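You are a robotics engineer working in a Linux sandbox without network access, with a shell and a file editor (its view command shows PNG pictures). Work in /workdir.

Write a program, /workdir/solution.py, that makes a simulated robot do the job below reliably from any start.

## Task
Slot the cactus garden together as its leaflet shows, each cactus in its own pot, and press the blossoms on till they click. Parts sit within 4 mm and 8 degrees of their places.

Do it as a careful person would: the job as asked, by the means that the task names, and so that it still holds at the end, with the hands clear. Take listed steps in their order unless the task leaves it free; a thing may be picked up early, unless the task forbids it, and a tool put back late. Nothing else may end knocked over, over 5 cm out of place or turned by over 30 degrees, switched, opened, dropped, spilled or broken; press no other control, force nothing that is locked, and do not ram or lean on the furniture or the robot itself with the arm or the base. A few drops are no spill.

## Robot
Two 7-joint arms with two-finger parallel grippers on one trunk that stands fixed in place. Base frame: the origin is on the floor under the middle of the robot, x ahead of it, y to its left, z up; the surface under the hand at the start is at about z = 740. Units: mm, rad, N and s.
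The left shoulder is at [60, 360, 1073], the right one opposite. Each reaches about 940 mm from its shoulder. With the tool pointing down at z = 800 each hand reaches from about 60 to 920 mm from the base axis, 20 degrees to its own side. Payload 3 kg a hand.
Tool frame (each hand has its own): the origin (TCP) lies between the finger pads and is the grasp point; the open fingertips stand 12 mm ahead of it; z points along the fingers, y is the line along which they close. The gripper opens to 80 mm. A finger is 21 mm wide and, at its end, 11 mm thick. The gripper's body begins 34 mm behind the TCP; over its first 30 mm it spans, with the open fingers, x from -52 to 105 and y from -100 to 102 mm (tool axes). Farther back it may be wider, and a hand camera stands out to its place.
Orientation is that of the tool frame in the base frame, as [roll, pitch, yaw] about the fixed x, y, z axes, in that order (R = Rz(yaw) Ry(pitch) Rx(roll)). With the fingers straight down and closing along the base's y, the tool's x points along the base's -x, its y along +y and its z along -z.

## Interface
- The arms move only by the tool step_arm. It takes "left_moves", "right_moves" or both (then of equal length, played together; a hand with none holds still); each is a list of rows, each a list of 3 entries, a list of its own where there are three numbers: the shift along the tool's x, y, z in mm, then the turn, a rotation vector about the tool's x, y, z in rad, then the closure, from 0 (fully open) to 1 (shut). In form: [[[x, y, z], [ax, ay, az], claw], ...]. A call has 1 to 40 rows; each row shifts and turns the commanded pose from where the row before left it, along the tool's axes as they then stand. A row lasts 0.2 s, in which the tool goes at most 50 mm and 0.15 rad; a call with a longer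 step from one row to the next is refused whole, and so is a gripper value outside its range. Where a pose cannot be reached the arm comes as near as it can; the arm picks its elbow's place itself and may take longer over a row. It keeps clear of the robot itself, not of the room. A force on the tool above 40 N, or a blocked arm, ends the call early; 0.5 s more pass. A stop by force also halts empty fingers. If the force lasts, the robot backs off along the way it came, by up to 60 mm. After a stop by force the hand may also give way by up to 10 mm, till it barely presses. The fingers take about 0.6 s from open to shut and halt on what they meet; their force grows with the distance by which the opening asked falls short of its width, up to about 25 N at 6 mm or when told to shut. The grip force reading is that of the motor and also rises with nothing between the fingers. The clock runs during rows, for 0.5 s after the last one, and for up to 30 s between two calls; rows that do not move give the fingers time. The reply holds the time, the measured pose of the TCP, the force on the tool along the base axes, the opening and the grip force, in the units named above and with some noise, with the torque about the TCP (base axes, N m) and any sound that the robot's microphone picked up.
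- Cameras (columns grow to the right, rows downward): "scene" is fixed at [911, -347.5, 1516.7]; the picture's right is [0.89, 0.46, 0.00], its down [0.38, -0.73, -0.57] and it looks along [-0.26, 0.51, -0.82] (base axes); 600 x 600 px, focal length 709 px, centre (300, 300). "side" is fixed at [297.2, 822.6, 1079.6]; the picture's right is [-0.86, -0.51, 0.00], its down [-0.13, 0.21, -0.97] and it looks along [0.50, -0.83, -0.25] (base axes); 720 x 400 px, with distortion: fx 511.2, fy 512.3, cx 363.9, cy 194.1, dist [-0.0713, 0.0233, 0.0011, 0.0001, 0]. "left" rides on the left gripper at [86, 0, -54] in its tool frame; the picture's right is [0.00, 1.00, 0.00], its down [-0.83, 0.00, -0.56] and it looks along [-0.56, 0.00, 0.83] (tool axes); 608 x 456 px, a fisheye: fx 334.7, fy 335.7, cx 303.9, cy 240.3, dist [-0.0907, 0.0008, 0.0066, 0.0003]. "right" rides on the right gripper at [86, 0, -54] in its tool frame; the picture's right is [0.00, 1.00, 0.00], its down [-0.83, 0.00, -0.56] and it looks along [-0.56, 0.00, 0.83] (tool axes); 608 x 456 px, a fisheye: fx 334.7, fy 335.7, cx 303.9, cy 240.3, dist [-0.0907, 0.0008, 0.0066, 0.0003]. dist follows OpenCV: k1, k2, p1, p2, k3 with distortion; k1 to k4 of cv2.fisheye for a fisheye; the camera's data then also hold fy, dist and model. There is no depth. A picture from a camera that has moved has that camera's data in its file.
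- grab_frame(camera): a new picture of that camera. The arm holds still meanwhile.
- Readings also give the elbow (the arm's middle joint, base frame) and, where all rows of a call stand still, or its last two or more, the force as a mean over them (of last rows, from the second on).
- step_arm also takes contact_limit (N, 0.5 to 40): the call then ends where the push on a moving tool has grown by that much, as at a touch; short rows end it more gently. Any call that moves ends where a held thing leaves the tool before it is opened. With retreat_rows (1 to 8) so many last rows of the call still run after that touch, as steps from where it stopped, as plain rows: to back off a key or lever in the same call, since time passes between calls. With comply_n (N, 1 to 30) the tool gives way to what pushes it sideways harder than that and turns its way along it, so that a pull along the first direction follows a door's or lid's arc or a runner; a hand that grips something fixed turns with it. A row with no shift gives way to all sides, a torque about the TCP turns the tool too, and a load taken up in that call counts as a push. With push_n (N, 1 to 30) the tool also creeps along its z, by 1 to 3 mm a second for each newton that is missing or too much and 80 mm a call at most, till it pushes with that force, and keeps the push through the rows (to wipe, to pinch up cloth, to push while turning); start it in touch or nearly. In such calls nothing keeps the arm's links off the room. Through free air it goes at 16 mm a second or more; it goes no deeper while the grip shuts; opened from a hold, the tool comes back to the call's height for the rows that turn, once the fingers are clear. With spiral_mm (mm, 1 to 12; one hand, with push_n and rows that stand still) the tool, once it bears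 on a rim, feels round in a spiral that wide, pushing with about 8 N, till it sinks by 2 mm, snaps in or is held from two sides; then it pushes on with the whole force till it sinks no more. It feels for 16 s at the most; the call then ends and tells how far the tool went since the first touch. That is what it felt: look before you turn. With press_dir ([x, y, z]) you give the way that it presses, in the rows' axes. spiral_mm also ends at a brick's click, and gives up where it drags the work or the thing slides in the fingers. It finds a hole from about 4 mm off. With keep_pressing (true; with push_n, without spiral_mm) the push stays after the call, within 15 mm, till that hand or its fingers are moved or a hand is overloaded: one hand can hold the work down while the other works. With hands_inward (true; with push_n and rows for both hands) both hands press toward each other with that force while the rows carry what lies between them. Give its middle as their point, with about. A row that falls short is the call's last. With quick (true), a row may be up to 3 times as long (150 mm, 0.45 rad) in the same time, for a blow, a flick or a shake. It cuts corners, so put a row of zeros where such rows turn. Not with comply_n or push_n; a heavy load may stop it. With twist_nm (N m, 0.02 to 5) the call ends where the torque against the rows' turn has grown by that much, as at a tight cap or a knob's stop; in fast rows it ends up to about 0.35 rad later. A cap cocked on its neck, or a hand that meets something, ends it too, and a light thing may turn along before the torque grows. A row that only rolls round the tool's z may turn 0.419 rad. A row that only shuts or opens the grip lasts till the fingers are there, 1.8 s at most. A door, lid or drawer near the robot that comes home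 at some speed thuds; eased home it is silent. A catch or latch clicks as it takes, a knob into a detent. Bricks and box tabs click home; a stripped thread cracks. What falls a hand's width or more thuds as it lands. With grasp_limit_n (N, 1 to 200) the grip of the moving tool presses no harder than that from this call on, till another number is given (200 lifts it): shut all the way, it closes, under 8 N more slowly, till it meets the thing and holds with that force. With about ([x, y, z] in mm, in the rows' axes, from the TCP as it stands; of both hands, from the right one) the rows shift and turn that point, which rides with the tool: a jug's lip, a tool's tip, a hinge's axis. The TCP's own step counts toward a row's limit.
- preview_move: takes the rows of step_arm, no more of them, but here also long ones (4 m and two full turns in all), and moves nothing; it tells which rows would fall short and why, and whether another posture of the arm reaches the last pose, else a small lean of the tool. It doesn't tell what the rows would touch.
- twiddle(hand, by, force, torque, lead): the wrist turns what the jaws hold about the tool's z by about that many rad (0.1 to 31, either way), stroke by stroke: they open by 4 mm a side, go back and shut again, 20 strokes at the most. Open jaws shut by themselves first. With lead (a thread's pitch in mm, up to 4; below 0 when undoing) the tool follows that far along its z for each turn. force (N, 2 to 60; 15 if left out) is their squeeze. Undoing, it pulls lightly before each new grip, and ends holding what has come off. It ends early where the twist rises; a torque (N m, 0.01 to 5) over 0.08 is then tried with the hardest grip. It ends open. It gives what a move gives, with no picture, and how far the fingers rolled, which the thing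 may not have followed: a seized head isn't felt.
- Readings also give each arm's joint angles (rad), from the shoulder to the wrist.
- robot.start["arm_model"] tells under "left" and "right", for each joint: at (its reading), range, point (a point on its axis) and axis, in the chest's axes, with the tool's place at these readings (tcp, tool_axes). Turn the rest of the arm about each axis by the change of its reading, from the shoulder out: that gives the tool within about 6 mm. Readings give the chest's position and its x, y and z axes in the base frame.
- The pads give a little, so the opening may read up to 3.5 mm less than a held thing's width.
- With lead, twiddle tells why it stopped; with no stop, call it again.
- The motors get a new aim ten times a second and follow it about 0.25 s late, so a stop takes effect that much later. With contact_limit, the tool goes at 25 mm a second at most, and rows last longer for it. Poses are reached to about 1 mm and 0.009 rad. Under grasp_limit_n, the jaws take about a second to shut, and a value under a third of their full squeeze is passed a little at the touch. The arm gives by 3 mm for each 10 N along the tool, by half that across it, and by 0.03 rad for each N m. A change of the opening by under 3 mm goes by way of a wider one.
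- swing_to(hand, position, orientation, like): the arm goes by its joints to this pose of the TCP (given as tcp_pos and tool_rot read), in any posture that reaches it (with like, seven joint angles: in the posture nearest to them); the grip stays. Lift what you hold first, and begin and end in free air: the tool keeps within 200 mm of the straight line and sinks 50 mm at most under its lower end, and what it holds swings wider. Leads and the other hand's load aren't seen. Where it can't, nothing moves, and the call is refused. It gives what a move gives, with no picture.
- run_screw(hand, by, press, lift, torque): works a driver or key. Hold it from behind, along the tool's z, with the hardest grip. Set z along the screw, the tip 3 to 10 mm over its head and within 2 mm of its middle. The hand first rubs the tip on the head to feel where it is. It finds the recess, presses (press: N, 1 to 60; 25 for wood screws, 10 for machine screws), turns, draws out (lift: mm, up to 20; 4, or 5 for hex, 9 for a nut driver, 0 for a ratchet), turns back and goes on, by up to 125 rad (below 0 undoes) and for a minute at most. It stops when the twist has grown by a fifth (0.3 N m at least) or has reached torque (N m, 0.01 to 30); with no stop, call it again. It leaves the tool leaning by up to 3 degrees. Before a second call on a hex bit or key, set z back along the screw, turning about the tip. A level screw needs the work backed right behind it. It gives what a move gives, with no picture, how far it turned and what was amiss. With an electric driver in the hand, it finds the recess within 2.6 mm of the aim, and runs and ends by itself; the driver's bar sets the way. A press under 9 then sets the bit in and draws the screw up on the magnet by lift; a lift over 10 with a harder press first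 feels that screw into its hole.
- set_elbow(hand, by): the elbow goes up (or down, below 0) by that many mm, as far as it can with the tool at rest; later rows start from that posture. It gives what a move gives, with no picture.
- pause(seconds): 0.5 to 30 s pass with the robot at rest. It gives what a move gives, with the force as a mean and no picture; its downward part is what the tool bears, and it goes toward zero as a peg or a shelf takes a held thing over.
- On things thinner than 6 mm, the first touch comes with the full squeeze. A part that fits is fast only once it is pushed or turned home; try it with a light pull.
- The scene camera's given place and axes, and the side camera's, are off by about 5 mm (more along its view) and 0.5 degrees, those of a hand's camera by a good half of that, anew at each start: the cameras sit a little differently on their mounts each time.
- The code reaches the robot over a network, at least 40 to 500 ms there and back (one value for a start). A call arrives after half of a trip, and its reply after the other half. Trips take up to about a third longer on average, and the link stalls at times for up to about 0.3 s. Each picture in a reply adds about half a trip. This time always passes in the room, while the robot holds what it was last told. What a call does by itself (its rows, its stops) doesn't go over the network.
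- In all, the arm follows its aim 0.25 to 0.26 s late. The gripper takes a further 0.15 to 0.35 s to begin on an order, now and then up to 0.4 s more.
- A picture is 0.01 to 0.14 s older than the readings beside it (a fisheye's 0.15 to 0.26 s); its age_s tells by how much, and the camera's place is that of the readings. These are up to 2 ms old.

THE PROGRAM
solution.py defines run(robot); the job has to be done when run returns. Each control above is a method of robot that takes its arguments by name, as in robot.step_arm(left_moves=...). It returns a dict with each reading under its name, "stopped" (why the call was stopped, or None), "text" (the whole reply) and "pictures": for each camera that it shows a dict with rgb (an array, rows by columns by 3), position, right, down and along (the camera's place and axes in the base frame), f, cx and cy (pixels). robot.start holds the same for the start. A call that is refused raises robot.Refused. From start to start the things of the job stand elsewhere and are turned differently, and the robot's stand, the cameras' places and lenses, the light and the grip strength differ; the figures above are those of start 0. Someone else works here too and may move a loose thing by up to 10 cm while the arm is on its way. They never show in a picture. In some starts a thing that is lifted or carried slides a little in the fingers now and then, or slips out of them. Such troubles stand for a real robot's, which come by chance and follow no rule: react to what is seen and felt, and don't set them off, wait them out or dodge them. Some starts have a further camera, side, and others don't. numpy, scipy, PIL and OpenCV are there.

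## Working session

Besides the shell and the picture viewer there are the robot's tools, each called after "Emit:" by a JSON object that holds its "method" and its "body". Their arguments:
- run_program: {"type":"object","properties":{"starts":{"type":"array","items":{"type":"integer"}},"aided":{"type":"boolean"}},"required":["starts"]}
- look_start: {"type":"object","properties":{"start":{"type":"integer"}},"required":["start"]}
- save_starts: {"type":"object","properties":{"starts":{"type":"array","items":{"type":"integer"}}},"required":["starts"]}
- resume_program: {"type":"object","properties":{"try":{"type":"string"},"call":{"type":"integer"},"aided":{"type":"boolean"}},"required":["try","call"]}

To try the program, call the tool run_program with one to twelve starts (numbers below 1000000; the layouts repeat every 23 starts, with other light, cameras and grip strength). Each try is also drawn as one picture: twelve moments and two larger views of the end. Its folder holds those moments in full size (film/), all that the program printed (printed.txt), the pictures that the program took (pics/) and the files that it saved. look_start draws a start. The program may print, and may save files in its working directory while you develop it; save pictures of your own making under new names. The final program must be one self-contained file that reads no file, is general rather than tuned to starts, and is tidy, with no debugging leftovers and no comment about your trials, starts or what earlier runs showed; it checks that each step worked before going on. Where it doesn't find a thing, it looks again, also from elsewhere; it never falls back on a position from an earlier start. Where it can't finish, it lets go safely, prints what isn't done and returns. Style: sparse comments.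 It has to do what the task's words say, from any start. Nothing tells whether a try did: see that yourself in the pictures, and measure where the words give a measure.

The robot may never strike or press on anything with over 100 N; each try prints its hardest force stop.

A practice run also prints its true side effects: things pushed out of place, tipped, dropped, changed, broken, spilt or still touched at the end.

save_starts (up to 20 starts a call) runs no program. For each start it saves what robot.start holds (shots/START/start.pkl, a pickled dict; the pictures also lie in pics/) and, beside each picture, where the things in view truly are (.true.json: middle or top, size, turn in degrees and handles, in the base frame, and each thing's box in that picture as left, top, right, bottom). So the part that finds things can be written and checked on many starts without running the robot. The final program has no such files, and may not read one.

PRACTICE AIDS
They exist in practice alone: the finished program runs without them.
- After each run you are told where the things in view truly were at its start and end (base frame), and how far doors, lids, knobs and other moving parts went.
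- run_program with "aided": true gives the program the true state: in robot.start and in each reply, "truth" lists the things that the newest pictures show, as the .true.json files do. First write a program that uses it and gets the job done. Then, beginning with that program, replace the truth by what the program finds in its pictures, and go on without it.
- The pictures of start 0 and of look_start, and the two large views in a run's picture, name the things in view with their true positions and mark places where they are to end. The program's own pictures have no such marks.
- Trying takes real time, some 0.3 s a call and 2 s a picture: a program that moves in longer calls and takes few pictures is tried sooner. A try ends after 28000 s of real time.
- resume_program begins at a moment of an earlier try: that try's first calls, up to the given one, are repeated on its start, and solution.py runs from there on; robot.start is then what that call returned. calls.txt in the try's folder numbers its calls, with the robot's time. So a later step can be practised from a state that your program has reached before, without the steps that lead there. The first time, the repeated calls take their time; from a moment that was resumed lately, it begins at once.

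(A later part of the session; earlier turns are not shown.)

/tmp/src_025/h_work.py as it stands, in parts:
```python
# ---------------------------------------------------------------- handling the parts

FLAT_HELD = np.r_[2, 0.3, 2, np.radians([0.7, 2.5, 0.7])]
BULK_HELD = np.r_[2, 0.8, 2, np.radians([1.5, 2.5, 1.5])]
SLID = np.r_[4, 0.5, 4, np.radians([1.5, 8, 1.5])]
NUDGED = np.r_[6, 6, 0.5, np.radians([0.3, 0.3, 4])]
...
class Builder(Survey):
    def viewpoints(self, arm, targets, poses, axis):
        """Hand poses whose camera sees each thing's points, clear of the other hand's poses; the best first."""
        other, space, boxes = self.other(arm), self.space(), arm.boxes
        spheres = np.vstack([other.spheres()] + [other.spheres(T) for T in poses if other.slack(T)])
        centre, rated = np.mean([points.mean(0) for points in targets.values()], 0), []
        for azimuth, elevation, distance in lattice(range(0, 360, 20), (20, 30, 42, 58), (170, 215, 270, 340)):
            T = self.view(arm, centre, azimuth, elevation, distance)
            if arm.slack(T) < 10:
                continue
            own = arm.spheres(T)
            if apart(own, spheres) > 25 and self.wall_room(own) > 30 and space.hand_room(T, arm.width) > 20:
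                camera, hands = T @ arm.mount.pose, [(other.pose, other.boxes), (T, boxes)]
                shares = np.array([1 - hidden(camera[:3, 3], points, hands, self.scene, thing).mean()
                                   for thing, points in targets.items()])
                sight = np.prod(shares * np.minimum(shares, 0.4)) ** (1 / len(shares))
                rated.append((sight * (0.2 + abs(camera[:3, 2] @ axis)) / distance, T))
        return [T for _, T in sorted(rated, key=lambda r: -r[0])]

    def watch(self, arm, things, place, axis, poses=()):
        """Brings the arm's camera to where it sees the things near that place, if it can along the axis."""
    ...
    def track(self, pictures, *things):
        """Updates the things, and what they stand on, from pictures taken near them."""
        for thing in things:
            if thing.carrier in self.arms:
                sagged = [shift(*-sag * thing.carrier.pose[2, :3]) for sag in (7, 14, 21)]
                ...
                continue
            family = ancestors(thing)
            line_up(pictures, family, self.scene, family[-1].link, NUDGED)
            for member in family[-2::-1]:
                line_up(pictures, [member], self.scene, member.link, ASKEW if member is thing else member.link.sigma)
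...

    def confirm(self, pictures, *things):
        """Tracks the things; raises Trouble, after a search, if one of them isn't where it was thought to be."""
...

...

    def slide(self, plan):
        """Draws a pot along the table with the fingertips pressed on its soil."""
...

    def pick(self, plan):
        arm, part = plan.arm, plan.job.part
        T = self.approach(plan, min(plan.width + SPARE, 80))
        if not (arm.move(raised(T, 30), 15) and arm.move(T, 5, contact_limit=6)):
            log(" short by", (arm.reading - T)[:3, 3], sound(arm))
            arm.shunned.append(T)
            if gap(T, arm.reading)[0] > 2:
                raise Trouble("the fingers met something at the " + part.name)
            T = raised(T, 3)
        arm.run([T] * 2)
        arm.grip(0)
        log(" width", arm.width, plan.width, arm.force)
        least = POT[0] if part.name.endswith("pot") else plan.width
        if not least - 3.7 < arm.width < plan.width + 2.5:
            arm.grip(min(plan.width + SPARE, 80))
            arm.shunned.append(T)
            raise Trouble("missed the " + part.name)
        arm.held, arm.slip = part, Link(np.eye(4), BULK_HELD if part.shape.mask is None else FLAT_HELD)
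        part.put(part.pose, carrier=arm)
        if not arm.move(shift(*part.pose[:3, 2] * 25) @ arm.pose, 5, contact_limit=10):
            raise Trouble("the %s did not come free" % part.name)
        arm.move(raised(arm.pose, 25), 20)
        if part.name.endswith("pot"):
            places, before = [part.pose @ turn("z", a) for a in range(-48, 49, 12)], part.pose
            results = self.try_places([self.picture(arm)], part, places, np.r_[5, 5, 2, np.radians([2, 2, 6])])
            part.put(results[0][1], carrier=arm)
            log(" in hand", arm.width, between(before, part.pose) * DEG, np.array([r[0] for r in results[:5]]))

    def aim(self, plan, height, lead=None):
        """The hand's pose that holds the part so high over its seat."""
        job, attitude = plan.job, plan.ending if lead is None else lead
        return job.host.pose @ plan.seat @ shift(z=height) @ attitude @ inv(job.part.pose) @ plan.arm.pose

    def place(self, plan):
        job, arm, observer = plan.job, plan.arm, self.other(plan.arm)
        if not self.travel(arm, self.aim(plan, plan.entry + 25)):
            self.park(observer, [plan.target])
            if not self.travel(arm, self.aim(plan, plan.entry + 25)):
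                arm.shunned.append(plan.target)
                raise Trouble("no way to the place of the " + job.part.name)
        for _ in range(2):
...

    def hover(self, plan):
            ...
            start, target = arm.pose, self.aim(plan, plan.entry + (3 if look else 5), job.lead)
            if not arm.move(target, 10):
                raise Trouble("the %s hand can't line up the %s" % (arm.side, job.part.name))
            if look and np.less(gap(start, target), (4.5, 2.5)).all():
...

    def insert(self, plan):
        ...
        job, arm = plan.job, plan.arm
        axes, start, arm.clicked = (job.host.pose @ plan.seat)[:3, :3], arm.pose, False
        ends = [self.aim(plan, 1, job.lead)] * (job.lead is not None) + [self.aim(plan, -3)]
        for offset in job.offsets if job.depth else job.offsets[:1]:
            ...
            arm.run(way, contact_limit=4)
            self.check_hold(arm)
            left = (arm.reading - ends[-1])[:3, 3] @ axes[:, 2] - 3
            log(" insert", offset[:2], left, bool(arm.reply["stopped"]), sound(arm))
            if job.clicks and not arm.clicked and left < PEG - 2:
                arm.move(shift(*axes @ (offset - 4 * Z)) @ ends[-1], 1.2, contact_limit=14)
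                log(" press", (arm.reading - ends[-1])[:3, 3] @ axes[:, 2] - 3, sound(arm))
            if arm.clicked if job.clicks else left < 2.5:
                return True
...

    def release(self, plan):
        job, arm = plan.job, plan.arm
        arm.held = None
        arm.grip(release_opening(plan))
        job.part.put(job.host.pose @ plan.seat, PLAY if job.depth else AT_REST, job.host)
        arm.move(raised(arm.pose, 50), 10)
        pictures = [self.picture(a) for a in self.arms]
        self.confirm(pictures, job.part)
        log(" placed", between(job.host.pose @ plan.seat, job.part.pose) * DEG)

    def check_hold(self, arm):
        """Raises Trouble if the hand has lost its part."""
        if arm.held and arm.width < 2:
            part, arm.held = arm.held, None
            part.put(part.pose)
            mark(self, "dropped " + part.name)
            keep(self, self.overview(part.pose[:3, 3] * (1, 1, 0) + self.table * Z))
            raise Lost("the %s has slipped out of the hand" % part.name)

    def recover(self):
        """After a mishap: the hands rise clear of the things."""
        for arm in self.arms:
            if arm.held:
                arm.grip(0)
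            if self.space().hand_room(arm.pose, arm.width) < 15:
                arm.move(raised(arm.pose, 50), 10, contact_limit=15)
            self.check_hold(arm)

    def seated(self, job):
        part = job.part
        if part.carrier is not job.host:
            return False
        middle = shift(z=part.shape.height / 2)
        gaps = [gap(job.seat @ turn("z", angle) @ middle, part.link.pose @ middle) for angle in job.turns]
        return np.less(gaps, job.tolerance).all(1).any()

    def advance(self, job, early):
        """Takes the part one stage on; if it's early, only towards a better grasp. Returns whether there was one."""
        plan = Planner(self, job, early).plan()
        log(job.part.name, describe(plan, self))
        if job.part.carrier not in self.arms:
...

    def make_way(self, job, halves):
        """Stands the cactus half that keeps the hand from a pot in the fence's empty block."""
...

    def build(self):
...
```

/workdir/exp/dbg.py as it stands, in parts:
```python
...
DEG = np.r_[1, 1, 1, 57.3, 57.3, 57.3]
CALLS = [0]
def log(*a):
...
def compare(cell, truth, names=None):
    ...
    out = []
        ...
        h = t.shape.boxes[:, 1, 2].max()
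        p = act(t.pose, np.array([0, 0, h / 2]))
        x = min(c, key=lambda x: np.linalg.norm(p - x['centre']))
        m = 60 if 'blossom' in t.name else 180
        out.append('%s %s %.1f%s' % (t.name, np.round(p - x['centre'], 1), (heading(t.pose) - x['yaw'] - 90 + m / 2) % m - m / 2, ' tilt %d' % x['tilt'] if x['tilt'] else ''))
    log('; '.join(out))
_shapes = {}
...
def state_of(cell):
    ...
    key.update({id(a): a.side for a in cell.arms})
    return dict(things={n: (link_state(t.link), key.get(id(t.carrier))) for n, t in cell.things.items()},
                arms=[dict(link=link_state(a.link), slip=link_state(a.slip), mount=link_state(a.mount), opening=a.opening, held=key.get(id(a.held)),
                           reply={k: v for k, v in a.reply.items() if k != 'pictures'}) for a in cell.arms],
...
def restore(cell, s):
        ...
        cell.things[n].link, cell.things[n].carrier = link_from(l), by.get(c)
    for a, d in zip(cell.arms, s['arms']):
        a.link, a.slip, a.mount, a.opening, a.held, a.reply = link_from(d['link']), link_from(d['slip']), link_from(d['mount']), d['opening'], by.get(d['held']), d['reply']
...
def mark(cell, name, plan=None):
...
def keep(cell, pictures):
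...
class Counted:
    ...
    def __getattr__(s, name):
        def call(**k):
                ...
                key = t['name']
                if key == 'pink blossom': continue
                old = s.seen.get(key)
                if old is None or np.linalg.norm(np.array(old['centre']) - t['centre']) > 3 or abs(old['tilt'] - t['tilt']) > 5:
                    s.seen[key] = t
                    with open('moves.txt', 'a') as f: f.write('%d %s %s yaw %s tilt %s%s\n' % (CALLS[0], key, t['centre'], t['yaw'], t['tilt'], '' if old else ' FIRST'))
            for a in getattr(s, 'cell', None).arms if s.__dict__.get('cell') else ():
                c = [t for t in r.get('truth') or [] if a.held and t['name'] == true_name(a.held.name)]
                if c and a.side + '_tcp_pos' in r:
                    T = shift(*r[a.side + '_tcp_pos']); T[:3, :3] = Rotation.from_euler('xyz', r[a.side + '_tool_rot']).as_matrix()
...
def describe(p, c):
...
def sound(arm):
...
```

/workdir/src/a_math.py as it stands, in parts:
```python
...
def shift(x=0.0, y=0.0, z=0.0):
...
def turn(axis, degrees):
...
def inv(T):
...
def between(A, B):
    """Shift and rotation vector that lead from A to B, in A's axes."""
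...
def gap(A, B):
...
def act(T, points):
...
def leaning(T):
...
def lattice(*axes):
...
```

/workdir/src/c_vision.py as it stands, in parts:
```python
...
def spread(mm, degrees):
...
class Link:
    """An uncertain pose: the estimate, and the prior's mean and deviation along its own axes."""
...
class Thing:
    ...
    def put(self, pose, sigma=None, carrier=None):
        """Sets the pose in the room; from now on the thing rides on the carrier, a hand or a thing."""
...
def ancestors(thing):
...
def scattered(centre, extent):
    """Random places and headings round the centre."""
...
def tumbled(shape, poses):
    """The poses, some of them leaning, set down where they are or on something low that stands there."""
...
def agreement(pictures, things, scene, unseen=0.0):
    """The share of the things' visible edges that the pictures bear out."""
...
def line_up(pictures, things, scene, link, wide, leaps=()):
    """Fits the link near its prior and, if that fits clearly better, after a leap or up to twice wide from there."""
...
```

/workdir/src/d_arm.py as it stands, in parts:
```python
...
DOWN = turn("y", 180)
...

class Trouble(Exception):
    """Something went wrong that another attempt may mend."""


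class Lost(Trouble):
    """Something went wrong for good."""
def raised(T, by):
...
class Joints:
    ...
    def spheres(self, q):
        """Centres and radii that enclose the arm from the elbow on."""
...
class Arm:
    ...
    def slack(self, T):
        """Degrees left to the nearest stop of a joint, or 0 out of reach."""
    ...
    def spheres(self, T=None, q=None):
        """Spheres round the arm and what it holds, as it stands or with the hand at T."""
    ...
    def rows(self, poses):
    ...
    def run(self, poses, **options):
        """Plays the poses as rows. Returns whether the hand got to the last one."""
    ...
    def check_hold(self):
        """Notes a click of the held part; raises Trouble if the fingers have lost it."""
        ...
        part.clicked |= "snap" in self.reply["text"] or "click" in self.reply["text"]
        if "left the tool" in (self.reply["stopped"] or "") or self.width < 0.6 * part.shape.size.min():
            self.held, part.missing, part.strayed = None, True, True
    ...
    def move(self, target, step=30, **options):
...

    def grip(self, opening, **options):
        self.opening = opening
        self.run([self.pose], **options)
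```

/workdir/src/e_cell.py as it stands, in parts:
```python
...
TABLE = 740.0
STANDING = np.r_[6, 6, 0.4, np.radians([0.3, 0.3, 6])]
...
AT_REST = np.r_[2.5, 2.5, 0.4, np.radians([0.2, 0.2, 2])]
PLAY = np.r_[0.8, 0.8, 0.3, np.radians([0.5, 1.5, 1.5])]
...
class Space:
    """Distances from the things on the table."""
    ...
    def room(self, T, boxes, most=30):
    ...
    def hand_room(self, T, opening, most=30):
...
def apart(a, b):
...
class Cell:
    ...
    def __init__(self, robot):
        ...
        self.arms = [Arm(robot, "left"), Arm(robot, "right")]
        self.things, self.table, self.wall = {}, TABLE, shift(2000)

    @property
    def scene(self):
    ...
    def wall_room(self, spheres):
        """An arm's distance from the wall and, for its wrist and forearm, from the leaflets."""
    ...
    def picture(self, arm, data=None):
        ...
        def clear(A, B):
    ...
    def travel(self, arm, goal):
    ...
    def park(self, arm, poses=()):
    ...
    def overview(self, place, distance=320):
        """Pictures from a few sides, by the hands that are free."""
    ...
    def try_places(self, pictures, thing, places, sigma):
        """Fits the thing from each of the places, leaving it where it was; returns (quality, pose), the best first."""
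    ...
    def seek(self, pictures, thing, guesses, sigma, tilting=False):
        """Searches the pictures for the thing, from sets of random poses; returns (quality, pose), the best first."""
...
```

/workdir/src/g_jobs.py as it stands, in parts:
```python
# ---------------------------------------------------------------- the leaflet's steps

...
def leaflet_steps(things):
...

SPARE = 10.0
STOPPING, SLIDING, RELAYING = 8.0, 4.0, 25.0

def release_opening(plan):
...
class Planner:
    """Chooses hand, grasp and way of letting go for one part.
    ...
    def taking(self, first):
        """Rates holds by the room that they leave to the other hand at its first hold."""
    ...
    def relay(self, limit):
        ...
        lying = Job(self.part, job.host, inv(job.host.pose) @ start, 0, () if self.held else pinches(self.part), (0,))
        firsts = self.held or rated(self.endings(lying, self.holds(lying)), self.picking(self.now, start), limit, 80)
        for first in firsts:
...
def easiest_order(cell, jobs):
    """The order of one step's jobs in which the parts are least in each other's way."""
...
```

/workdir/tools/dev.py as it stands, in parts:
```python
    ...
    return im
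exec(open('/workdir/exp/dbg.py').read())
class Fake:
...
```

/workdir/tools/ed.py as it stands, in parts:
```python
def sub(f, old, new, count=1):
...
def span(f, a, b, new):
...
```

```bash
cd /workdir; cat > /tmp/p4.py <<'E'
exec(open('/workdir/tools/ed.py').read())
sub('src/d_arm.py','''if "left the tool" in (self.reply["stopped"] or "") or self.width <''','if self.width <')
f='src/h_work.py'
span(f,'# ------','    def viewpoints','''# ---------------------------------------------------------------- keeping the things in view

FLAT_HELD = np.r_[2, 0.3, 2, np.radians([0.7, 2.5, 0.7])]
BULK_HELD = np.r_[2, 0.8, 2, np.radians([1.5, 2.5, 1.5])]
SLID = np.r_[4, 0.5, 4, np.radians([1.5, 8, 1.5])]
NUDGED = np.r_[6, 6, 0.5, np.radians([0.3, 0.3, 4])]
ASKEW = np.r_[3, 3, 4, np.radians([5, 6, 4])]
FALLEN = spread(4, 7)
BORNE_OUT, PLAINLY_SEEN = 0.2, 0.3


class Watcher(Survey):
''')
sub(f,'''family[-1].link, NUDGED)
            for''','''family[-1].link, ASKEW if family[-1].strayed else NUDGED)
            for''')
span(f,'    def confirm(','    def slide(','''    def confirm(self, pictures, *things, least=BORNE_OUT):
        """Tracks the things; raises Trouble if one of them isn't to be seen where it was thought to be."""
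        family = [t for thing in things for t in ancestors(thing)]
        links = [t.link for t in family] + [arm.slip for arm in self.arms]
        before = [(link.pose, link.mean) for link in links]
        self.track(pictures, *things)
        log("  agree", np.array([agreement(pictures, [thing], self.scene, 0.3) for thing in things]))
        missing = [thing for thing in things if agreement(pictures, [thing], self.scene, 0.3) < least]
        for thing in missing:
            thing.missing = True
        if missing:
            for link, (pose, mean) in zip(links, before):
                link.pose, link.mean = pose, mean
            raise Trouble("the %s is not to be seen in its place" % missing[0].name)

    def whereabouts(self, pictures, thing, centre):
        """The best fits of a thing that may have been moved or have fallen: (quality, pose), the best first."""
        shape, around = thing.shape, scattered(shift(*centre[:2], self.table), (170, 170))
        known = [thing.pose] + [T for T in (thing.origin, thing.aim) if T is not None and thing.strayed]
        results = self.try_places(pictures, thing, known, ASKEW if shape.falls else STANDING)
        if results[0][0] < 0.45:
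            guesses = [tumbled(shape, around @ fall) for fall in shape.falls] or [around]
            found = self.seek(pictures, thing, guesses, FALLEN if shape.falls else STANDING, bool(shape.falls))
            results += [(0.9 * quality, pose) for quality, pose in found]
        return sorted(results, key=lambda r: -r[0])

    def relocate(self, pictures, thing):
        """Finds the thing anew, in the pictures or else in further ones. Returns whether it could."""
        before, along = thing.pose, self.things["base"].pose[:3, 1]
        for aside in (None, 0, 200, -200):
            centre = np.r_[before[:2, 3], self.table + 20] + (aside or 0) * along
            pictures = pictures if aside is None else self.overview(centre, 380)
            results = self.whereabouts(pictures, thing, centre)
            log("  look for", thing.name, aside, np.array([r[0] for r in results[:6]]), results[0][1][:3, 3], round(leaning(results[0][1])))
            moved = np.greater(gap(before, results[0][1]), (6, 12)).any()
            if results[0][0] > 0.18 and thing.shape.falls and (moved or results[0][0] < PLAINLY_SEEN):
                pictures = pictures + self.overview(act(results[0][1], thing.shape.hull).mean(0), 220)
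                results = self.try_places(pictures, thing, [pose for _, pose in results[:5]], FALLEN * 0.6)
                log("  closer", np.array([r[0] for r in results[:6]]), results[0][1][:3, 3], round(leaning(results[0][1])))
            keep(self, pictures)
            if results[0][0] > 0.27:
                pose = min((results[0][1] @ turn("z", a) for a in (0, 180)), key=lambda T: gap(before, T)[1])
                if thing.strayed or np.greater(gap(before, pose), (6, 12)).any():
                    thing.strayed = bool(thing.shape.falls)
                    thing.put(pose, spread(1.5, 2) if thing.strayed else AT_REST)
                else:
                    thing.put(pose, carrier=thing.carrier)
                compare(self, self.robot.truth, [thing.name])
                return True
        return False

    def look_for(self, thing):
        """Searches for the thing, first for what it stood on, and then for neighbours that have gone with it."""
        pictures = self.overview(np.r_[thing.pose[:2, 3], self.table + 30])
        for member in ancestors(thing)[::-1]:
            if not self.relocate(pictures, member):
                raise Lost("the %s is not to be found" % member.name)
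        thing.missing = False
        for other in sorted(self.scene, key=lambda t: len(t.chain)) if thing.strayed else ():
            near = np.linalg.norm((other.pose - thing.pose)[:2, 3]) < 200
            if near and other.shape.falls and not other.missing and other.carrier not in self.arms:
                if agreement(pictures, [other], self.scene, 1.0) < 0.15:
                    self.relocate(pictures, other)

    def look_in_hand(self, arm):
        """Finds how a part has come to lie in the fingers."""
        part, observer = arm.held, self.other(arm)
        self.travel(arm, raised(arm.pose, max(0, self.table + 200 - arm.pose[2, 3])))
        pictures = [self.picture(arm)]
        for axis in (arm.pose[:3, 1], arm.pose[:3, 0]):
            pictures += [self.picture(observer)] if self.watch(observer, [part], arm.pose[:3, 3], axis) else []
        pads = arm.pose @ turn("x", 90)
        guesses = scattered(pads, (35, 35)) @ inv(pads) @ part.pose
        results = self.try_places(pictures, part, [part.pose], FALLEN) + self.seek(pictures, part, [guesses], FALLEN, True)
        quality, pose = max(results, key=lambda r: r[0])
        log("  in hand", np.array([r[0] for r in results]), between(part.pose, pose) * DEG)
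        keep(self, pictures)
        part.missing = False
        if quality > BORNE_OUT:
            arm.hold(part, pose)
        else:
            self.set_down(arm)


# ---------------------------------------------------------------- handling the parts


class Builder(Watcher):
    def approach(self, plan, opening):
        """Brings the hand over the part, looking at it on the way. Returns the hand's pose on the part."""
        arm, part = plan.arm, plan.job.part
        T, before = part.pose @ plan.grasp, part.pose
        self.park(self.other(arm), [T, raised(T, 100), plan.target])
        arm.grip(80)
        axis = T[:3, 1] if leaning(part.pose) < 45 else Z
        pictures = [self.picture(arm)] if self.watch(arm, [part], T[:3, 3], axis) else []
        if pictures:
            self.confirm(pictures, part)
        arm.grip(opening)
        if not self.travel(arm, raised(part.pose @ plan.grasp, 55)):
            arm.shunned.append(part.pose @ plan.grasp)
            raise Trouble("no way to the " + part.name)
        latest = self.picture(arm)
        self.confirm([latest], part)
        self.track(pictures + [latest], part)
        log(" pick", between(before, part.pose) * DEG, [agreement([p], [part], self.scene).round(2).item() for p in pictures + [latest]])
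        return part.pose @ plan.grasp

''')
span(f,'    def pick(','    def aim(','''    def pick(self, plan):
        arm, part = plan.arm, plan.job.part
        T = self.approach(plan, min(plan.width + SPARE, 80))
        flat = np.ptp(act(part.pose, part.shape.hull)[:, 2]) < 12
        if not (arm.move(raised(T, 30), 15) and arm.move(raised(T, -3 * flat), 5, contact_limit=6)):
            short = (arm.reading - T)[2, 3]
            log(" short by", (arm.reading - T)[:3, 3], sound(arm))
            if short > 2.5 or not flat:
                arm.shunned.append(T)
            if short > 2.5:
                raise Trouble("the fingers met something at the " + part.name)
            T = raised(T, short + (0.6 if flat else 2))
        arm.run([T] * 2)
        if not arm.close_on(part, plan.width):
            arm.shunned.append(T)
            raise Trouble("missed the " + part.name)
        part.origin, part.aim, part.clicked = part.pose, None, False
        arm.hold(part, part.pose)
        up = part.pose[:3, 2] if leaning(part.pose) < 20 else Z
        if not arm.move(shift(*up * 25) @ arm.pose, 5, contact_limit=10):
            raise Trouble("the %s did not come free" % part.name)
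        arm.move(raised(arm.pose, 25), 20)
        self.check_turn(arm)

    def check_turn(self, arm):
        """A pot or blossom may have turned as the fingers closed on it."""
        part = arm.held
        if part.shape.guise:
            places, before = [part.pose @ turn("z", f * part.shape.guise) for f in np.linspace(-0.53, 0.53, 9)], part.pose
            sigma = np.r_[np.array([0.16, 0.16, 0.06]) * part.shape.height, np.radians([2, 2, 6])]
            results = self.try_places([self.picture(arm)], part, places, sigma)
            arm.hold(part, results[0][1])
            log(" in hand", arm.width, between(before, part.pose) * DEG, np.array([r[0] for r in results[:5]]))

    def meetings(self, giver, taker, grasp):
        """Poses of the giving hand, over the table, at which the other can come at the part; the best first."""
        space, base, rated = self.space(), self.things["base"].pose, []
        across = inv(giver.pose) @ giver.held.pose @ grasp
        for i, rotation in enumerate(Rotation.random(1500, random_state=0).as_matrix()):
            T = shift(base[0, 3] - 70, base[1, 3] * (i % 2), self.table + (220, 260, 300)[i % 3])
            T[:3, :3] = rotation
            poses, upward = [(giver, T), (taker, T @ across)], max(T[2, 2], (T @ across)[2, 2])
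            poses += [(arm, U @ shift(z=-100)) for arm, U in poses]
            if upward < 0.3 and all(arm.slack(U) > 12 for arm, U in poses):
                a, b = giver.spheres(T), taker.spheres(T @ across)
                margin = min([apart(a[11:18], b), apart(a, b[11:18]), self.wall_room(a), self.wall_room(b)]
                             + [space.hand_room(U, 80, 50) for _, U in poses]
                             + [space.room(T @ inv(giver.pose) @ giver.held.pose, giver.held.shape.boxes, 50)])
                if margin > 35:
                    rated.append((30 * upward + T[2, 3] / 10 - min([arm.slack(U) for arm, U in poses] + [25]), T))
        return [T for _, T in sorted(rated, key=lambda r: r[0])]

    def hand_over(self, plan):
        """The planned hand takes the part from the other in the air."""
        taker, giver, part = plan.arm, self.other(plan.arm), plan.job.part
        self.park(taker)
        if not any(self.travel(giver, T) for T in self.meetings(giver, taker, plan.grasp)[:10]):
            raise Trouble("the hands find no place to meet")
        taker.grip(80)
        T, pictures = part.pose @ plan.grasp, [self.picture(giver)]
        for axis in (T[:3, 1], T[:3, 0]):
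            pictures += [self.picture(taker)] if self.watch(taker, [part], T[:3, 3], axis) else []
        self.confirm(pictures, part)
        log(" meeting", between(np.eye(4), giver.slip.pose) * DEG)
        planner = Planner(self, plan.job)
        if planner.taking(planner.held[0])(plan) == np.inf:
            raise Trouble("the %s has shifted in the hand" % part.name)
        taker.grip(min(plan.width + SPARE, 80))
        if not self.travel(taker, part.pose @ plan.grasp @ shift(z=-100)):
            taker.shunned.append(plan.target)
            raise Trouble("no way to the other hand")
        try:
            taker.move(part.pose @ plan.grasp @ shift(z=-45), 15, contact_limit=6)
            taker.run([taker.pose] * 2)
            giver.run([giver.pose])
            self.confirm(pictures[1:] + [self.picture(giver), self.picture(taker)], part)
            T = part.pose @ plan.grasp
            if not (taker.move(T @ shift(z=-30), 10, contact_limit=6) and taker.move(T, 5, contact_limit=4)
                    and taker.run([T] * 2) and taker.close_on(part, plan.width)):
                log(" short by", between(T, taker.reading) * DEG, sound(taker))
                taker.shunned.append(plan.target)
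                raise Trouble("the %s hand did not get hold of the %s" % (taker.side, part.name))
        except Trouble:
            taker.grip(min(plan.width + SPARE, 80))
            taker.move(taker.pose @ shift(z=-90), 15, contact_limit=15)
            raise
        pose, giver.held = part.pose, None
        taker.hold(part, pose)
        giver.grip(min(giver.width + SPARE, 80))
        giver.move(giver.pose @ shift(z=-100), 10, contact_limit=15)
        taker.run([taker.pose])
        self.park(giver, [plan.target])
        self.check_turn(taker)

''')
sub(f,'''        job, arm, observer = plan.job, plan.arm, self.other(plan.arm)
        if not self.travel(arm, self.aim(plan, plan.entry + 25)):''','''        job, arm, observer = plan.job, plan.arm, self.other(plan.arm)
        job.part.aim = job.host.pose @ plan.seat
        if not self.travel(arm, self.aim(plan, plan.entry + 25)):''')
sub(f,'''            if not arm.move(target, 10):
''','''            if not (arm.move(target, 10, contact_limit=8) and arm.run([target] * 2)):
                arm.shunned.append(plan.target)
''')
sub(f,'''        axes, start, arm.clicked = (job.host.pose @ plan.seat)[:3, :3], arm.pose, False
''','''        axes, start = (job.host.pose @ plan.seat)[:3, :3], arm.pose
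''')
sub(f,'''            self.check_hold(arm)
            left =''','''            left =''')
sub(f,'not arm.clicked and','not job.part.clicked and')
sub(f,'if arm.clicked if job','if job.part.clicked if job')
span(f,'    def release(','    def make_way(','''    def release(self, plan):
        job, arm, part = plan.job, plan.arm, plan.job.part
        arm.held, part.strayed = None, False
        part.put(job.host.pose @ plan.seat, PLAY if job.depth else AT_REST, job.host)
        arm.grip(release_opening(plan))
        arm.move(raised(arm.pose, 50), 10)
        self.confirm([self.picture(a) for a in self.arms], part, least=0.26)
        log(" placed", between(job.host.pose @ plan.seat, part.pose) * DEG)

    def recover(self):
        """After a mishap the hands rise clear of the things, and what's missing is looked for."""
        for arm in self.arms:
            arm.run([arm.pose] * 3)
            if self.space().hand_room(arm.pose, arm.width) < 15:
                arm.move(raised(arm.pose, 50), 10, contact_limit=15)
        for thing in self.scene:
            if thing.missing:
                self.look_in_hand(thing.carrier) if thing.carrier in self.arms else self.look_for(thing)

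    def seated(self, job):
        part, middle = job.part, shift(z=job.part.shape.height / 2)
        if part.carrier in self.arms or part.missing:
            return False
        pose = inv(job.host.pose) @ part.pose @ middle
        gaps = np.array([gap(job.seat @ turn("z", angle) @ middle, pose) for angle in job.turns])
        return part.clicked and gaps[0, 0] < 6 if job.clicks else (gaps < job.tolerance).all(1).any()

    def advance(self, job, early):
        """Takes the part one stage on; if it's early, only towards a better grasp. Returns whether there was one."""
        planner = Planner(self, job, early)
        plan = planner.plan()
        log(job.part.name, describe(plan, self), "HELD" * len(planner.held))
        relay = (planner.held or job.part.strayed) and planner.relay(plan.cost if plan else np.inf)
        if relay:
            log("  relay", describe(relay[0], self) if not planner.held else "", "|", describe(relay[1], self))
            self.hand_over(relay[1]) if planner.held else self.pick(relay[0])
        elif planner.held:
            self.place(plan) if plan else self.set_down(job.part.carrier)
        elif not plan or early and plan.job is job:
            return False
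        elif plan.width:
            self.pick(plan)
        else:
            job.slides -= 1
            self.slide(plan)
        return True

    def install(self, job, early=False):
        """Works on the job till it's done or there's no way on."""
        troubles, mended = 0, 0
        for _ in range(30):
            try:
                if mended < troubles:
                    self.recover()
                    mended = troubles
                if self.seated(job):
                    job.part.strayed = False
                    return job.part.put(job.part.pose, PLAY, job.host)
                if not self.advance(job, early):
                    return
            except Trouble as trouble:
                troubles += 1
                if isinstance(trouble, Lost) or troubles > 10:
                    raise
                print("Trying again:", trouble); log("TROUBLE", trouble)
                mark(self, "trouble")
        raise Lost("too many tries with the " + job.part.name)

''')
sub(f,'''

# ---------------------------------------------------------------- handling the parts
''','''
    def set_down(self, arm):
        """Puts the held part back where it came from, or else where there's most room, and lets go."""
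        part, space, base = arm.held, self.space(), self.things["base"].pose
        floor, grip, spots = Space([t for t in self.scene if t is not part], -np.inf), inv(arm.pose) @ part.pose, []
        lowest = act(DOWN @ grip, part.shape.hull)[:, 2].min()
        for x, y, angle in lattice(range(-90, 121, 30), range(-300, 301, 30), (0, 45, 90, 135)):
            T = raised(base @ shift(x, y) @ turn("z", angle) @ DOWN, max(-lowest, 14))
            spots.append((floor.room(T @ grip, part.shape.boxes), T))
        for T in [part.origin @ inv(grip)] + [T for _, T in sorted(spots, key=lambda s: -s[0])[:40]]:
            if space.hand_room(T, arm.width + SPARE) > 1 and arm.slack(T) and self.travel(arm, raised(T, 50)):
                arm.move(T, 5, contact_limit=4)
                arm.held, part.missing, part.strayed = None, True, True
                part.put(part.pose)
                arm.grip(min(arm.width + SPARE, 80))
                arm.move(raised(arm.pose, 60), 10, contact_limit=15)
                raise Trouble("the %s had to be set down" % part.name)
        raise Lost("there's no room to set down the " + part.name)


# ---------------------------------------------------------------- handling the parts
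''')
f='src/d_arm.py'
sub(f,'''        self.opening = opening
        self.run([self.pose], **options)
''','''        self.opening = opening
        self.run([self.pose])

    def close_on(self, part, width):
        """Shuts the fingers; opens them again and returns False unless they stop on the part."""
        self.grip(0)
        log(" width", self.width, width, self.force)
        least = min(width, part.shape.size[0]) if part.shape.guise else width
        gripped = least - 3.7 < self.width < width + 3
        if not gripped:
            self.grip(min(width + SPARE, 80))
        return gripped

    def hold(self, part, pose):
        self.held, self.slip = part, Link(np.eye(4), FLAT_HELD if self.width < 8 else BULK_HELD)
        part.put(pose, carrier=self)
''')
sub(f,'def grip(self, opening, **options):','def grip(self, opening):')
sub(f,'''

class Trouble(''','''SPARE = 10.0  # how much wider than a part the fingers open
FLAT_HELD = np.r_[2, 0.3, 2, np.radians([0.7, 2.5, 0.7])]
BULK_HELD = np.r_[2, 0.8, 2, np.radians([1.5, 2.5, 1.5])]


class Trouble(''')
sub('src/h_work.py','''FLAT_HELD = np.r_[2, 0.3, 2, np.radians([0.7, 2.5, 0.7])]
BULK_HELD = np.r_[2, 0.8, 2, np.radians([1.5, 2.5, 1.5])]
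''','')
sub('src/g_jobs.py','SPARE = 10.0\n','')
E
python3 /tmp/p4.py; sed -n '/def make_way/,$p' src/h_work.py
```

```text
    def make_way(self, job, halves):
        """Stands the cactus half that keeps the hand from a pot in the fence's empty block."""
        half = min(halves, key=lambda other: gap(other.part.pose, job.part.pose)[0])
        options = []
        for y in (70, -70):
            aside = Job(half.part, self.things["fence block"], shift(0, y, 6), SLOT_DEPTH, half.grasps)
            aside.tolerance, plans = (8, 10), Planner(self, aside).direct()
            with supposing([aside]):
                plan = plans and Planner(self, job).plan()
            options += [(plans[0].cost + plan.cost, y, aside)] if plan else []
        if options:
            self.install(min(options)[2])
            self.install(job)

    def build(self):
        steps = leaflet_steps(self.things)
        for job in 2 * sorted(steps[1], key=lambda job: job.seat[1, 3] == 0):
            self.install(job, early=True)
        for jobs in steps:
            for job in 2 * easiest_order(self, jobs):
                if self.seated(job): continue
                self.install(job)
                compare(self, self.robot.truth, [job.part.name, 'base'])
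                mark(self, job.part.name + ' done')
            for job in jobs:
                if jobs is steps[1] and not self.seated(job):
                    self.make_way(job, steps[2] + steps[3])
                if not self.seated(job):
                    raise Lost("there's no room for a hand at the " + job.part.name)
        for arm in self.arms:
            self.park(arm)
```

```bash
cd /workdir; cat > /tmp/p5.py <<'E'
exec(open('/workdir/tools/ed.py').read())
f='src/h_work.py'
span(f,'    def whereabouts(','    def look_in_hand(','''    def whereabouts(self, pictures, thing, centre):
        """The best fits of a thing that may have been moved or have fallen: (quality, pose), the best first."""
        shape, around = thing.shape, scattered(shift(*centre[:2], self.table), (170, 170))
        known = [thing.pose] + [T for T in (thing.origin, thing.aim) if T is not None and thing.strayed]
        results = self.try_places(pictures, thing, known, ASKEW if shape.falls else STANDING)
        if results[0][0] < 0.45:
            guesses = [tumbled(shape, around @ fall) for fall in shape.falls] or [around]
            for quality, pose in self.seek(pictures, thing, guesses, FALLEN if shape.falls else STANDING, bool(shape.falls)):
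                alike = [pose @ turn("z", a) for a in range(0, 360, 2 * shape.guise or 180)]
                results.append((quality * (0.95 if thing.strayed else 0.8), min(alike, key=lambda T: gap(thing.pose, T)[1])))
        return sorted(results, key=lambda r: -r[0])

    def relocate(self, pictures, thing, asides=()):
        """Finds the thing anew, in the pictures or else in further ones along the table. Returns whether it could."""
        def moved(pose):
            return thing.strayed or np.greater(gap(thing.pose, pose), (6, 12)).any()

        for aside in (None, *asides):
            centre = np.r_[thing.pose[:2, 3], self.table + 20] + (aside or 0) * self.things["base"].pose[:3, 1]
            pictures = pictures if aside is None else self.overview(centre, 380)
            results = self.whereabouts(pictures, thing, centre)
            quality, pose = results[0]
            log("  look for", thing.name, aside, np.array([r[0] for r in results[:6]]), pose[:3, 3], round(leaning(pose)))
            if thing.shape.falls and quality > 0.17 and (moved(pose) or quality < PLAINLY_SEEN):
                pictures = pictures + self.overview(act(pose, thing.shape.hull).mean(0), 220)
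                results = self.try_places(pictures, thing, [pose for _, pose in results[:5]], FALLEN * 0.6)
                quality, pose = results[0]
                log("  closer", np.array([r[0] for r in results[:6]]), pose[:3, 3], round(leaning(pose)))
            if quality > PLAINLY_SEEN and moved(pose):
                thing.strayed = bool(thing.shape.falls)
                thing.put(pose, spread(1.5, 2) if thing.strayed else AT_REST)
            elif quality > PLAINLY_SEEN:
                thing.put(pose, carrier=thing.carrier)
            keep(self, pictures)
            if quality > PLAINLY_SEEN:
                compare(self, self.robot.truth, [thing.name])
                return True
        return False

    def look_for(self, thing):
        """Searches for the thing, before it for what it stood on, and after it for what it may have struck."""
        def doubtful(other, least):
            return other.carrier not in self.arms and agreement(pictures, [other], self.scene, 0.5) < least

        pictures = self.overview(np.r_[thing.pose[:2, 3], self.table + 30])
        for carrier in ancestors(thing)[:0:-1]:
            if doubtful(carrier, BORNE_OUT):
                self.relocate(pictures, carrier, [0])
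        if not self.relocate(pictures, thing, (0, 200, -200)) and thing.strayed:
            raise Lost("the %s is not to be found" % thing.name)
        thing.missing = False
        for other in sorted(self.scene, key=lambda t: len(t.chain)) if thing.strayed else ():
            if len(other.shape.edges) and gap(other.pose, thing.pose)[0] < 200 and doubtful(other, 0.15):
                self.relocate(pictures, other)

''')
sub(f,'BORNE_OUT, PLAINLY_SEEN = 0.2, 0.3','BORNE_OUT, PLAINLY_SEEN = 0.2, 0.27')
sub(f,'least=0.26)','least=PLAINLY_SEEN)')
sub(f,'''        if missing:
''','''        if missing:
            self.blind += [picture.pose[:3, 3] for picture in pictures]
''')
sub(f,'''                sight = np.prod(shares * np.minimum(shares, 0.4)) ** (1 / len(shares))
''','''                sight = np.prod(shares * np.minimum(shares, 0.4)) ** (1 / len(shares))
                sight *= 0.3 ** sum(np.linalg.norm(camera[:3, 3] - place) < 80 for place in self.blind)
''')
sub('src/e_cell.py','''        self.things, self.table, self.wall = {}, TABLE, shift(2000)
''','''        self.things, self.table, self.wall = {}, TABLE, shift(2000)
        self.blind = []  # camera places from which something was not to be seen
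''')
span(f,'        if not (arm.move(raised(T, 30), 15) and','        arm.run([T] * 2)','''        T = raised(T, -3 * flat)  # the fingertips feel for what a flat part lies on
        if not (arm.move(raised(T, 30), 15) and arm.move(T, 5, contact_limit=6)):
            short = (arm.reading - T)[2, 3]
            log(" short by", (arm.reading - T)[:3, 3], sound(arm))
            if short > 2.5 + 3 * flat:
                arm.shunned.append(T)
                raise Trouble("the fingers met something at the " + part.name)
            T = raised(T, short + (0.6 if flat else 2))
''')
sub(f,'''                arm.move(raised(arm.pose, 50), 10, contact_limit=15)
        for thing''','''                arm.move(raised(arm.pose, 50), 10, contact_limit=15)
            if not arm.held and self.space().hand_room(arm.pose, 80) > 5:
                arm.grip(80)
        for thing''')
sub(f,'''            if thing.missing:
                self.look_in_hand(thing.carrier) if thing.carrier in self.arms else self.look_for(thing)
''','''            if thing.missing and thing.carrier in self.arms:
                self.look_in_hand(thing.carrier)
            elif thing.missing:
                self.look_for(thing)
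''')
span(f,'        planner = Planner(self, job, early)\n        plan =','        elif plan.width:','''        part, planner = job.part, Planner(self, job, early)
        barred = any(t.carrier is part for t in self.scene) or any(t.strayed for t in ancestors(job.host))
        plan = not barred and planner.plan() or None
        log(part.name, describe(plan, self), "HELD" * len(planner.held))
        relay = not barred and (planner.held or part.strayed) and planner.relay(plan.cost if plan else np.inf)
        if relay: log("  relay", describe(relay[0], self) if not planner.held else "", "|", describe(relay[1], self))
        if planner.held:
            if relay:
                self.hand_over(relay[1])
            elif plan:
                self.place(plan)
            else:
                self.set_down(part.carrier)
        elif relay:
            self.pick(relay[0])
        elif not plan or early and plan.job is job:
            return False
''')
span(f,'    def build(self):',None,'''    def build(self, steps):
        """Always works on the first step that isn't done."""
        for job in 2 * sorted(steps[1], key=lambda job: job.seat[1, 3] == 0):
            self.install(job, early=True)
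        for _ in range(len(steps) + 6):
            jobs = next(filter(None, ([job for job in jobs if not self.seated(job)] for jobs in steps)), None)
            if not jobs and self.inspect([job for jobs in steps for job in jobs]):
                return
            for job in 2 * easiest_order(self, jobs or []):
                if self.seated(job): continue
                self.install(job)
                compare(self, self.robot.truth, [job.part.name, 'base'])
                mark(self, job.part.name + ' done')
            for job in jobs or []:
                if job.stops and not self.seated(job):
                    self.make_way(job, steps[2] + steps[3])

    def inspect(self, jobs):
        """Looks the garden over from several sides. Returns whether all the jobs are done."""
        pictures = self.overview(act(self.things["base"].pose, 60 * Z), 270)
        self.track(pictures, self.things["base"])
        for job in jobs:
            line_up(pictures, [job.part], self.scene, job.part.link, ASKEW)
            share = agreement(pictures, [job.part], self.scene, 0.3)
            log(" inspect", job.part.name, share, between(job.host.pose @ job.seat, job.part.pose) * DEG)
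            if share < BORNE_OUT:
                self.relocate(pictures, job.part)
        keep(self, pictures)
        return all(map(self.seated, jobs))

    def withdraw(self):
        """Lets go of what's still held and takes the hands clear."""
        for arm in self.arms:
            with contextlib.suppress(Trouble, self.robot.Refused):
                if arm.held:
                    self.set_down(arm)
            with contextlib.suppress(Trouble, self.robot.Refused):
                if self.things and self.space().hand_room(arm.pose, arm.width) < 15:
                    arm.move(raised(arm.pose, 50), 10, contact_limit=15)
                if self.things:
                    self.park(arm)


def run(robot):
    builder, steps = Builder(robot), []
    try:
        builder.survey()
        steps = leaflet_steps(builder.things)
        builder.build(steps)
    except (Trouble, robot.Refused) as trouble:
        print("Can't go on:", trouble)
    builder.withdraw()
    left = [job.part.name for jobs in steps for job in jobs if not builder.seated(job)] if steps else ["everything"]
    print("Not done: " + ", ".join(left) if left else "The cactus garden is complete.")


''')
f='src/g_jobs.py'
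sub(f,'8.0, 4.0, 25.0','8.0, 4.0, 40.0')
sub(f,'limit, 80)','limit, 500)')
E
python3 /tmp/p5.py
cat > exp/e6.py <<'E'
_run, _Builder = run, Builder
def run(robot):
    import resource
    global Builder
    robot = Counted(robot)
    class Builder(_Builder):
        def survey(self):
            robot.cell = self
            keep(self, super().survey())
            compare(self, robot.start.get('truth'))
            mark(self, 'surveyed')
        def place(self, plan):
            arm, part = plan.arm, plan.job.part
            kind = [k for k in TODO if k in part.name]
            if kind:
                TODO.remove(kind[0])
                f = RNG.uniform(0.25, 0.9); goal = self.aim(plan, plan.entry + 25)
                T = arm.pose.copy() if f < 0.5 else goal.copy()
                T[:3, 3] = (1 - f) * arm.pose[:3, 3] + f * goal[:3, 3] + RNG.normal(size=3) * 10
                T[2, 3] = max(arm.pose[2, 3], goal[2, 3]) + RNG.uniform(0, 25)
                while self.space().room(raised(T @ inv(arm.pose) @ part.pose, -10), part.shape.boxes) < 12 or self.space().hand_room(T, 80) < 15: T = raised(T, 10)
                ok = self.travel(arm, T)
                log('INJECT', part.name, ok, T[:3, 3])
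                arm.opening = min(80, arm.width + 10)
                robot.step_arm(**arm.rows([arm.pose] * 5))
                arm.grip(0)
            super().place(plan)
    RNG = np.random.default_rng(int(abs(robot.start['left_tcp_pos'][0] * robot.start['right_tcp_pos'][1]) * 10) + SEED)
    TODO = list(DROPS(RNG))
    try:
        _run(robot)
    except Exception as e:
        log(traceback.format_exc()); print('FAILED', repr(e)[:200])
    print('calls', CALLS[0], 'rss', resource.getrusage(0).ru_maxrss // 1000, 'cpu', round(time.process_time()))
SEED = 0
def DROPS(rng): return []
E
python3 - <<'E'
exec(open('/workdir/tools/ed.py').read())
sub('exp/dbg.py',"""        p = act(t.pose, np.array([0, 0, h / 2]))
""","""        p = act(t.pose, np.array([0, 0, h / 2]))
        if leaning(t.pose) > 5:
            x = min(c, key=lambda x: np.linalg.norm(p - x['centre']))
            out.append('%s %s lean %.0f true %s at %s' % (t.name, np.round(p - x['centre'], 1), leaning(t.pose), x['tilt'], x['centre'])); continue
""")
sub('exp/dbg.py',"""                if key == 'pink blossom': continue
""","""                if key == 'pink blossom':
                    known = s.seen.setdefault(key, [])
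                    if not any(np.linalg.norm(np.array(o['centre']) - t['centre']) < 3 for o in known):
                        known.append(t)
                        with open('moves.txt', 'a') as f: f.write('%d %s %s yaw %s tilt %s\\n' % (CALLS[0], key, t['centre'], t['yaw'], t['tilt']))
                    continue
""")
sub('exp/dbg.py',"key.get(id(t.carrier))) for n, t in cell.things.items()},","key.get(id(t.carrier))) for n, t in cell.things.items()},\n                flags={n: (t.origin, t.aim, t.missing, t.strayed, t.clicked) for n, t in cell.things.items()},")
sub('exp/dbg.py',"    for a, d in zip(cell.arms, s['arms']):","    for n, fl in s.get('flags', {}).items():\n        t = cell.things[n]; t.origin, t.aim, t.missing, t.strayed, t.clicked = fl\n    for a, d in zip(cell.arms, s['arms']):")
E
export OMP_NUM_THREADS=1 OPENBLAS_NUM_THREADS=1; tools/build.sh exp/dbg.py exp/e6.py; cat tools/resurvey.py; (python3 tools/plans.py all 0 1 2 3 4 5 6 7 8 9 10 11 > /tmp/pl_a.txt 2>&1 &) ; timeout 550 python3 tools/plans.py all 12 13 14 15 16 17 18 19 20 21 22 > /tmp/pl_b.txt 2>&1; cut -c1-600 /tmp/pl_a.txt /tmp/pl_b.txt
```

```text
2254 solution.py
exec(open('/workdir/tools/dev.py').read())
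def log(*a):
    if VERBOSE: print(*[round(float(x), 2) if isinstance(x, (float, np.floating)) else x for x in a])
VERBOSE=False
def raw_survey(run):
    call=min(int(f[-8:-4]) for f in glob.glob(f'/workdir/runs/{run}/fit_*.pkl'))
    c=Builder(Fake(f'/workdir/runs/{run}/start.pkl')); s=pickle.load(open(f'/workdir/runs/{run}/fit_{call:04d}.pkl','rb'))
    board,c.above=c.find_board()
    pics=[Picture(p['data'],[Link(p['hand'][1],p['hand'][2]),c.arms[p['arm']].mount],c.arms[p['arm']].white,p['hands']) for p in s['pics']]
    return c,board,pics
0 72s W 3 PRE b: l w53 t8 y180 e0/0 r10,11 s18,41 c12 @[-36  68]/0 | PRE c: r w0 t24 y160 e0/0 r16,16 s19,33 c25 SLIDE [-25 -25] | cream pot: r w53 t23 y-178 e9/3 r8,4 s12,41 c18 | blossom 0: l w22 t0 y-90 e0/0 r4,7 s46,64 c6 | blossom 1: l w22 t0 y-30 e0/0 r3,10 s45,58 c5 | blossom 2: l w22 t0 y-90 e0/0 r4,10 s25,47 c5 | sign: l w66 t51 y180 e0/0 r5,4 s42,23 c11
1 53s W 3 PRE b: r w0 t21 y-11 e0/0 r17,15 s30,33 c17 SLIDE [ 21 -77] | PRE c: l w53 t21 y-150 e0/0 r8,8 s26,25 c21 @[-36 -68]/29 | PRE o: l w0 t15 y-37 e0/0 r12,23 s24,22 c17 SLIDE [ -9 -34] | orange pot: l w53 t0 y0 e0/0 r3,8 s14,43 c12 | blossom 0: l w22 t0 y-90 e0/0 r4,7 s17,56 c7 | blossom 1: r w22 t0 y149 e0/0 r4,10 s59,32 c5 | blossom 2: r w22 t0 y89 e0/0 r4,10 s56,48 c5 | sign: r w66 t51 y180 e0/0 r5,4 s14,22 c13
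2 60s W -9 PRE b: r w0 t24 y41 e0/0 r12,14 s31,29 c39 SLIDE [-9 34] | PRE b: r w67 t0 y29 e0/0 r4,11 s15,35 c33 @[-36  68]/0 | PRE b: l w53 t0 y29 e0/0 r11,11 s53,53 c24 @[-36  68]/29 | PRE c: l w0 t24 y-118 e0/0 r13,17 s25,26 c17 SLIDE [-18 -30] | PRE c: r w53 t8 y180 e0/0 r10,11 s24,50 c11 @[-36 -68]/0 | blue pot: l w53 t25 y177 e13/5 r13,2 s55,51 c21 | orange pot: NONE | pegged round: r w5 t8 y179 e0/24 r29,4 s41,29 c7 | blossom 0: r w22 t0 y89 e0/0 r4,7 s61,16 c7 | blossom 1: r w22 t0 y149 e0/0 r4,10 s55,39 c5 | blossom 2: r w22 t0 y89 e0/0 r4,10 s57,52 c5 | sign: r w66 t51 y180 e0/0 r5,4 
3 32s W 3 PRE b: l w67 t29 y-33 e0/0 r4,12 s19,27 c24 @[-36  68]/15 | cream pot: l w53 t0 y-3 e0/0 r4,9 s9,38 c14 | blossom 0: l w22 t0 y-93 e0/0 r4,7 s19,58 c7 | blossom 1: r w22 t0 y146 e0/0 r4,10 s56,22 c6 | blossom 2: r w22 t8 y86 e0/0 r3,9 s53,48 c9 | sign: l w66 t51 y177 e0/0 r5,4 s22,29 c10
12 62s W 2 PRE c: l w53 t15 y150 e0/0 r9,7 s17,17 c30 @[-36 -68]/-29 | blue pot: r w53 t8 y0 e0/0 r4,13 s28,14 c12 | cream pot: l w53 t15 y-179 e13/5 r10,2 s32,43 c20 | blossom 0: l w22 t0 y-90 e0/0 r4,7 s28,56 c6 | blossom 1: r w22 t0 y149 e0/0 r4,10 s55,32 c5 | blossom 2: l w22 t0 y-90 e0/0 r4,10 s28,28 c5 | sign: r w66 t53 y180 e0/0 r5,4 s25,21 c11
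13 46s W 4 PRE c: r w53 t21 y-178 e0/0 r8,8 s23,26 c21 @[-36 -68]/0 | PRE o: l w0 t24 y139 e0/0 r14,17 s29,27 c15 SLIDE [-16 -53] | blossom 0: l w22 t0 y-88 e0/0 r4,7 s24,58 c6 | blossom 1: r w22 t0 y151 e0/0 r4,10 s56,33 c5 | blossom 2: r w22 t0 y91 e0/0 r4,10 s59,48 c5 | sign: r w66 t51 y-178 e0/0 r5,4 s25,19 c11
14 43s W -9 PRE b: r w51 t7 y-167 e0/0 r4,10 s15,23 c28 @[-36  68]/89 | PRE c: l w53 t8 y163 e0/0 r8,10 s18,33 c20 @[-36 -82]/-15 | PRE c: l w53 t0 y-17 e0/0 r12,12 s44,46 c17 @[-36 -68]/-15 | PRE c: l w53 t0 y-17 e0/0 r12,12 s46,46 c17 @[-36 -68]/-15 | PRE c: l w53 t0 y-17 e0/0 r12,12 s46,46 c17 @[-36 -68]/-15 | PRE c: l w53 t0 y-17 e0/0 r12,12 s46,46 c17 @[-36 -68]/-15 | PRE c: l w53 t0 y-17 e0/0 r12,12 s46,46 c17 @[-36 -68]/-15 | cream pot: l w53 t0 y-17 e0/0 r12,12 s46,46 c17 @[-36 -68]/-15 | cream pot: l w53 t0 y-17 e0/0 r12,12 s46,46 c17 @[-36 -68]/-15 | cream pot: l w53 t0 y-17 e0/0 r12
15 48s W 2 PRE b: r w67 t8 y-162 e0/0 r4,12 s23,25 c23 @[-36  68]/-15 | PRE c: r w0 t25 y119 e0/0 r17,17 s28,40 c22 SLIDE [-17 -52] | PRE c: r w53 t8 y-177 e0/0 r10,11 s22,47 c17 @[-36 -68]/0 | PRE o: l w0 t15 y29 e0/0 r10,12 s22,28 c27 SLIDE [-18  -9] | orange pot: l w53 t0 y3 e0/0 r2,8 s5,33 c21 | pegged round: r w5 t8 y2 e0/24 r14,4 s31,32 c7 | blossom 0: r w22 t0 y92 e0/0 r4,7 s61,19 c7 | blossom 1: r w22 t0 y-27 e0/0 r4,10 s56,39 c5 | blossom 2: r w22 t0 y92 e0/0 r4,10 s56,50 c5 | sign: l w66 t51 y-177 e0/2 r4,5 s15,23 c12
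16 46s W 2 PRE b: r w67 t15 y-157 e0/0 r5,8 s23,36 c37 @[-36  68]/-15 | PRE b: l w53 t8 y-150 e0/0 r7,7 s53,57 c28 @[-36  68]/29 | PRE c: l w53 t15 y180 e0/0 r9,9 s19,29 c13 @[-36 -68]/0 | PRE o: l w0 t15 y-41 e0/0 r12,17 s27,26 c13 SLIDE [ -5 -19] | blue pot: l w53 t25 y177 e13/5 r13,2 s52,52 c26 | orange pot: l w53 t0 y0 e0/0 r4,8 s17,47 c8 | blossom 0: l w22 t8 y-90 e0/0 r3,7 s16,61 c11 | blossom 1: r w22 t0 y149 e0/0 r4,10 s56,22 c5 | blossom 2: r w22 t0 y89 e0/0 r4,10 s59,42 c5 | sign: r w66 t51 y180 e0/0 r5,4 s20,44 c11
Traceback (most recent call last):
  File "/workdir/tools/plans.py", line 25, in <module>
    c=fake_cell(n); t0=time.time()
  File "<string>", line 20, in fake_cell
KeyError: 'other leaflet'
```

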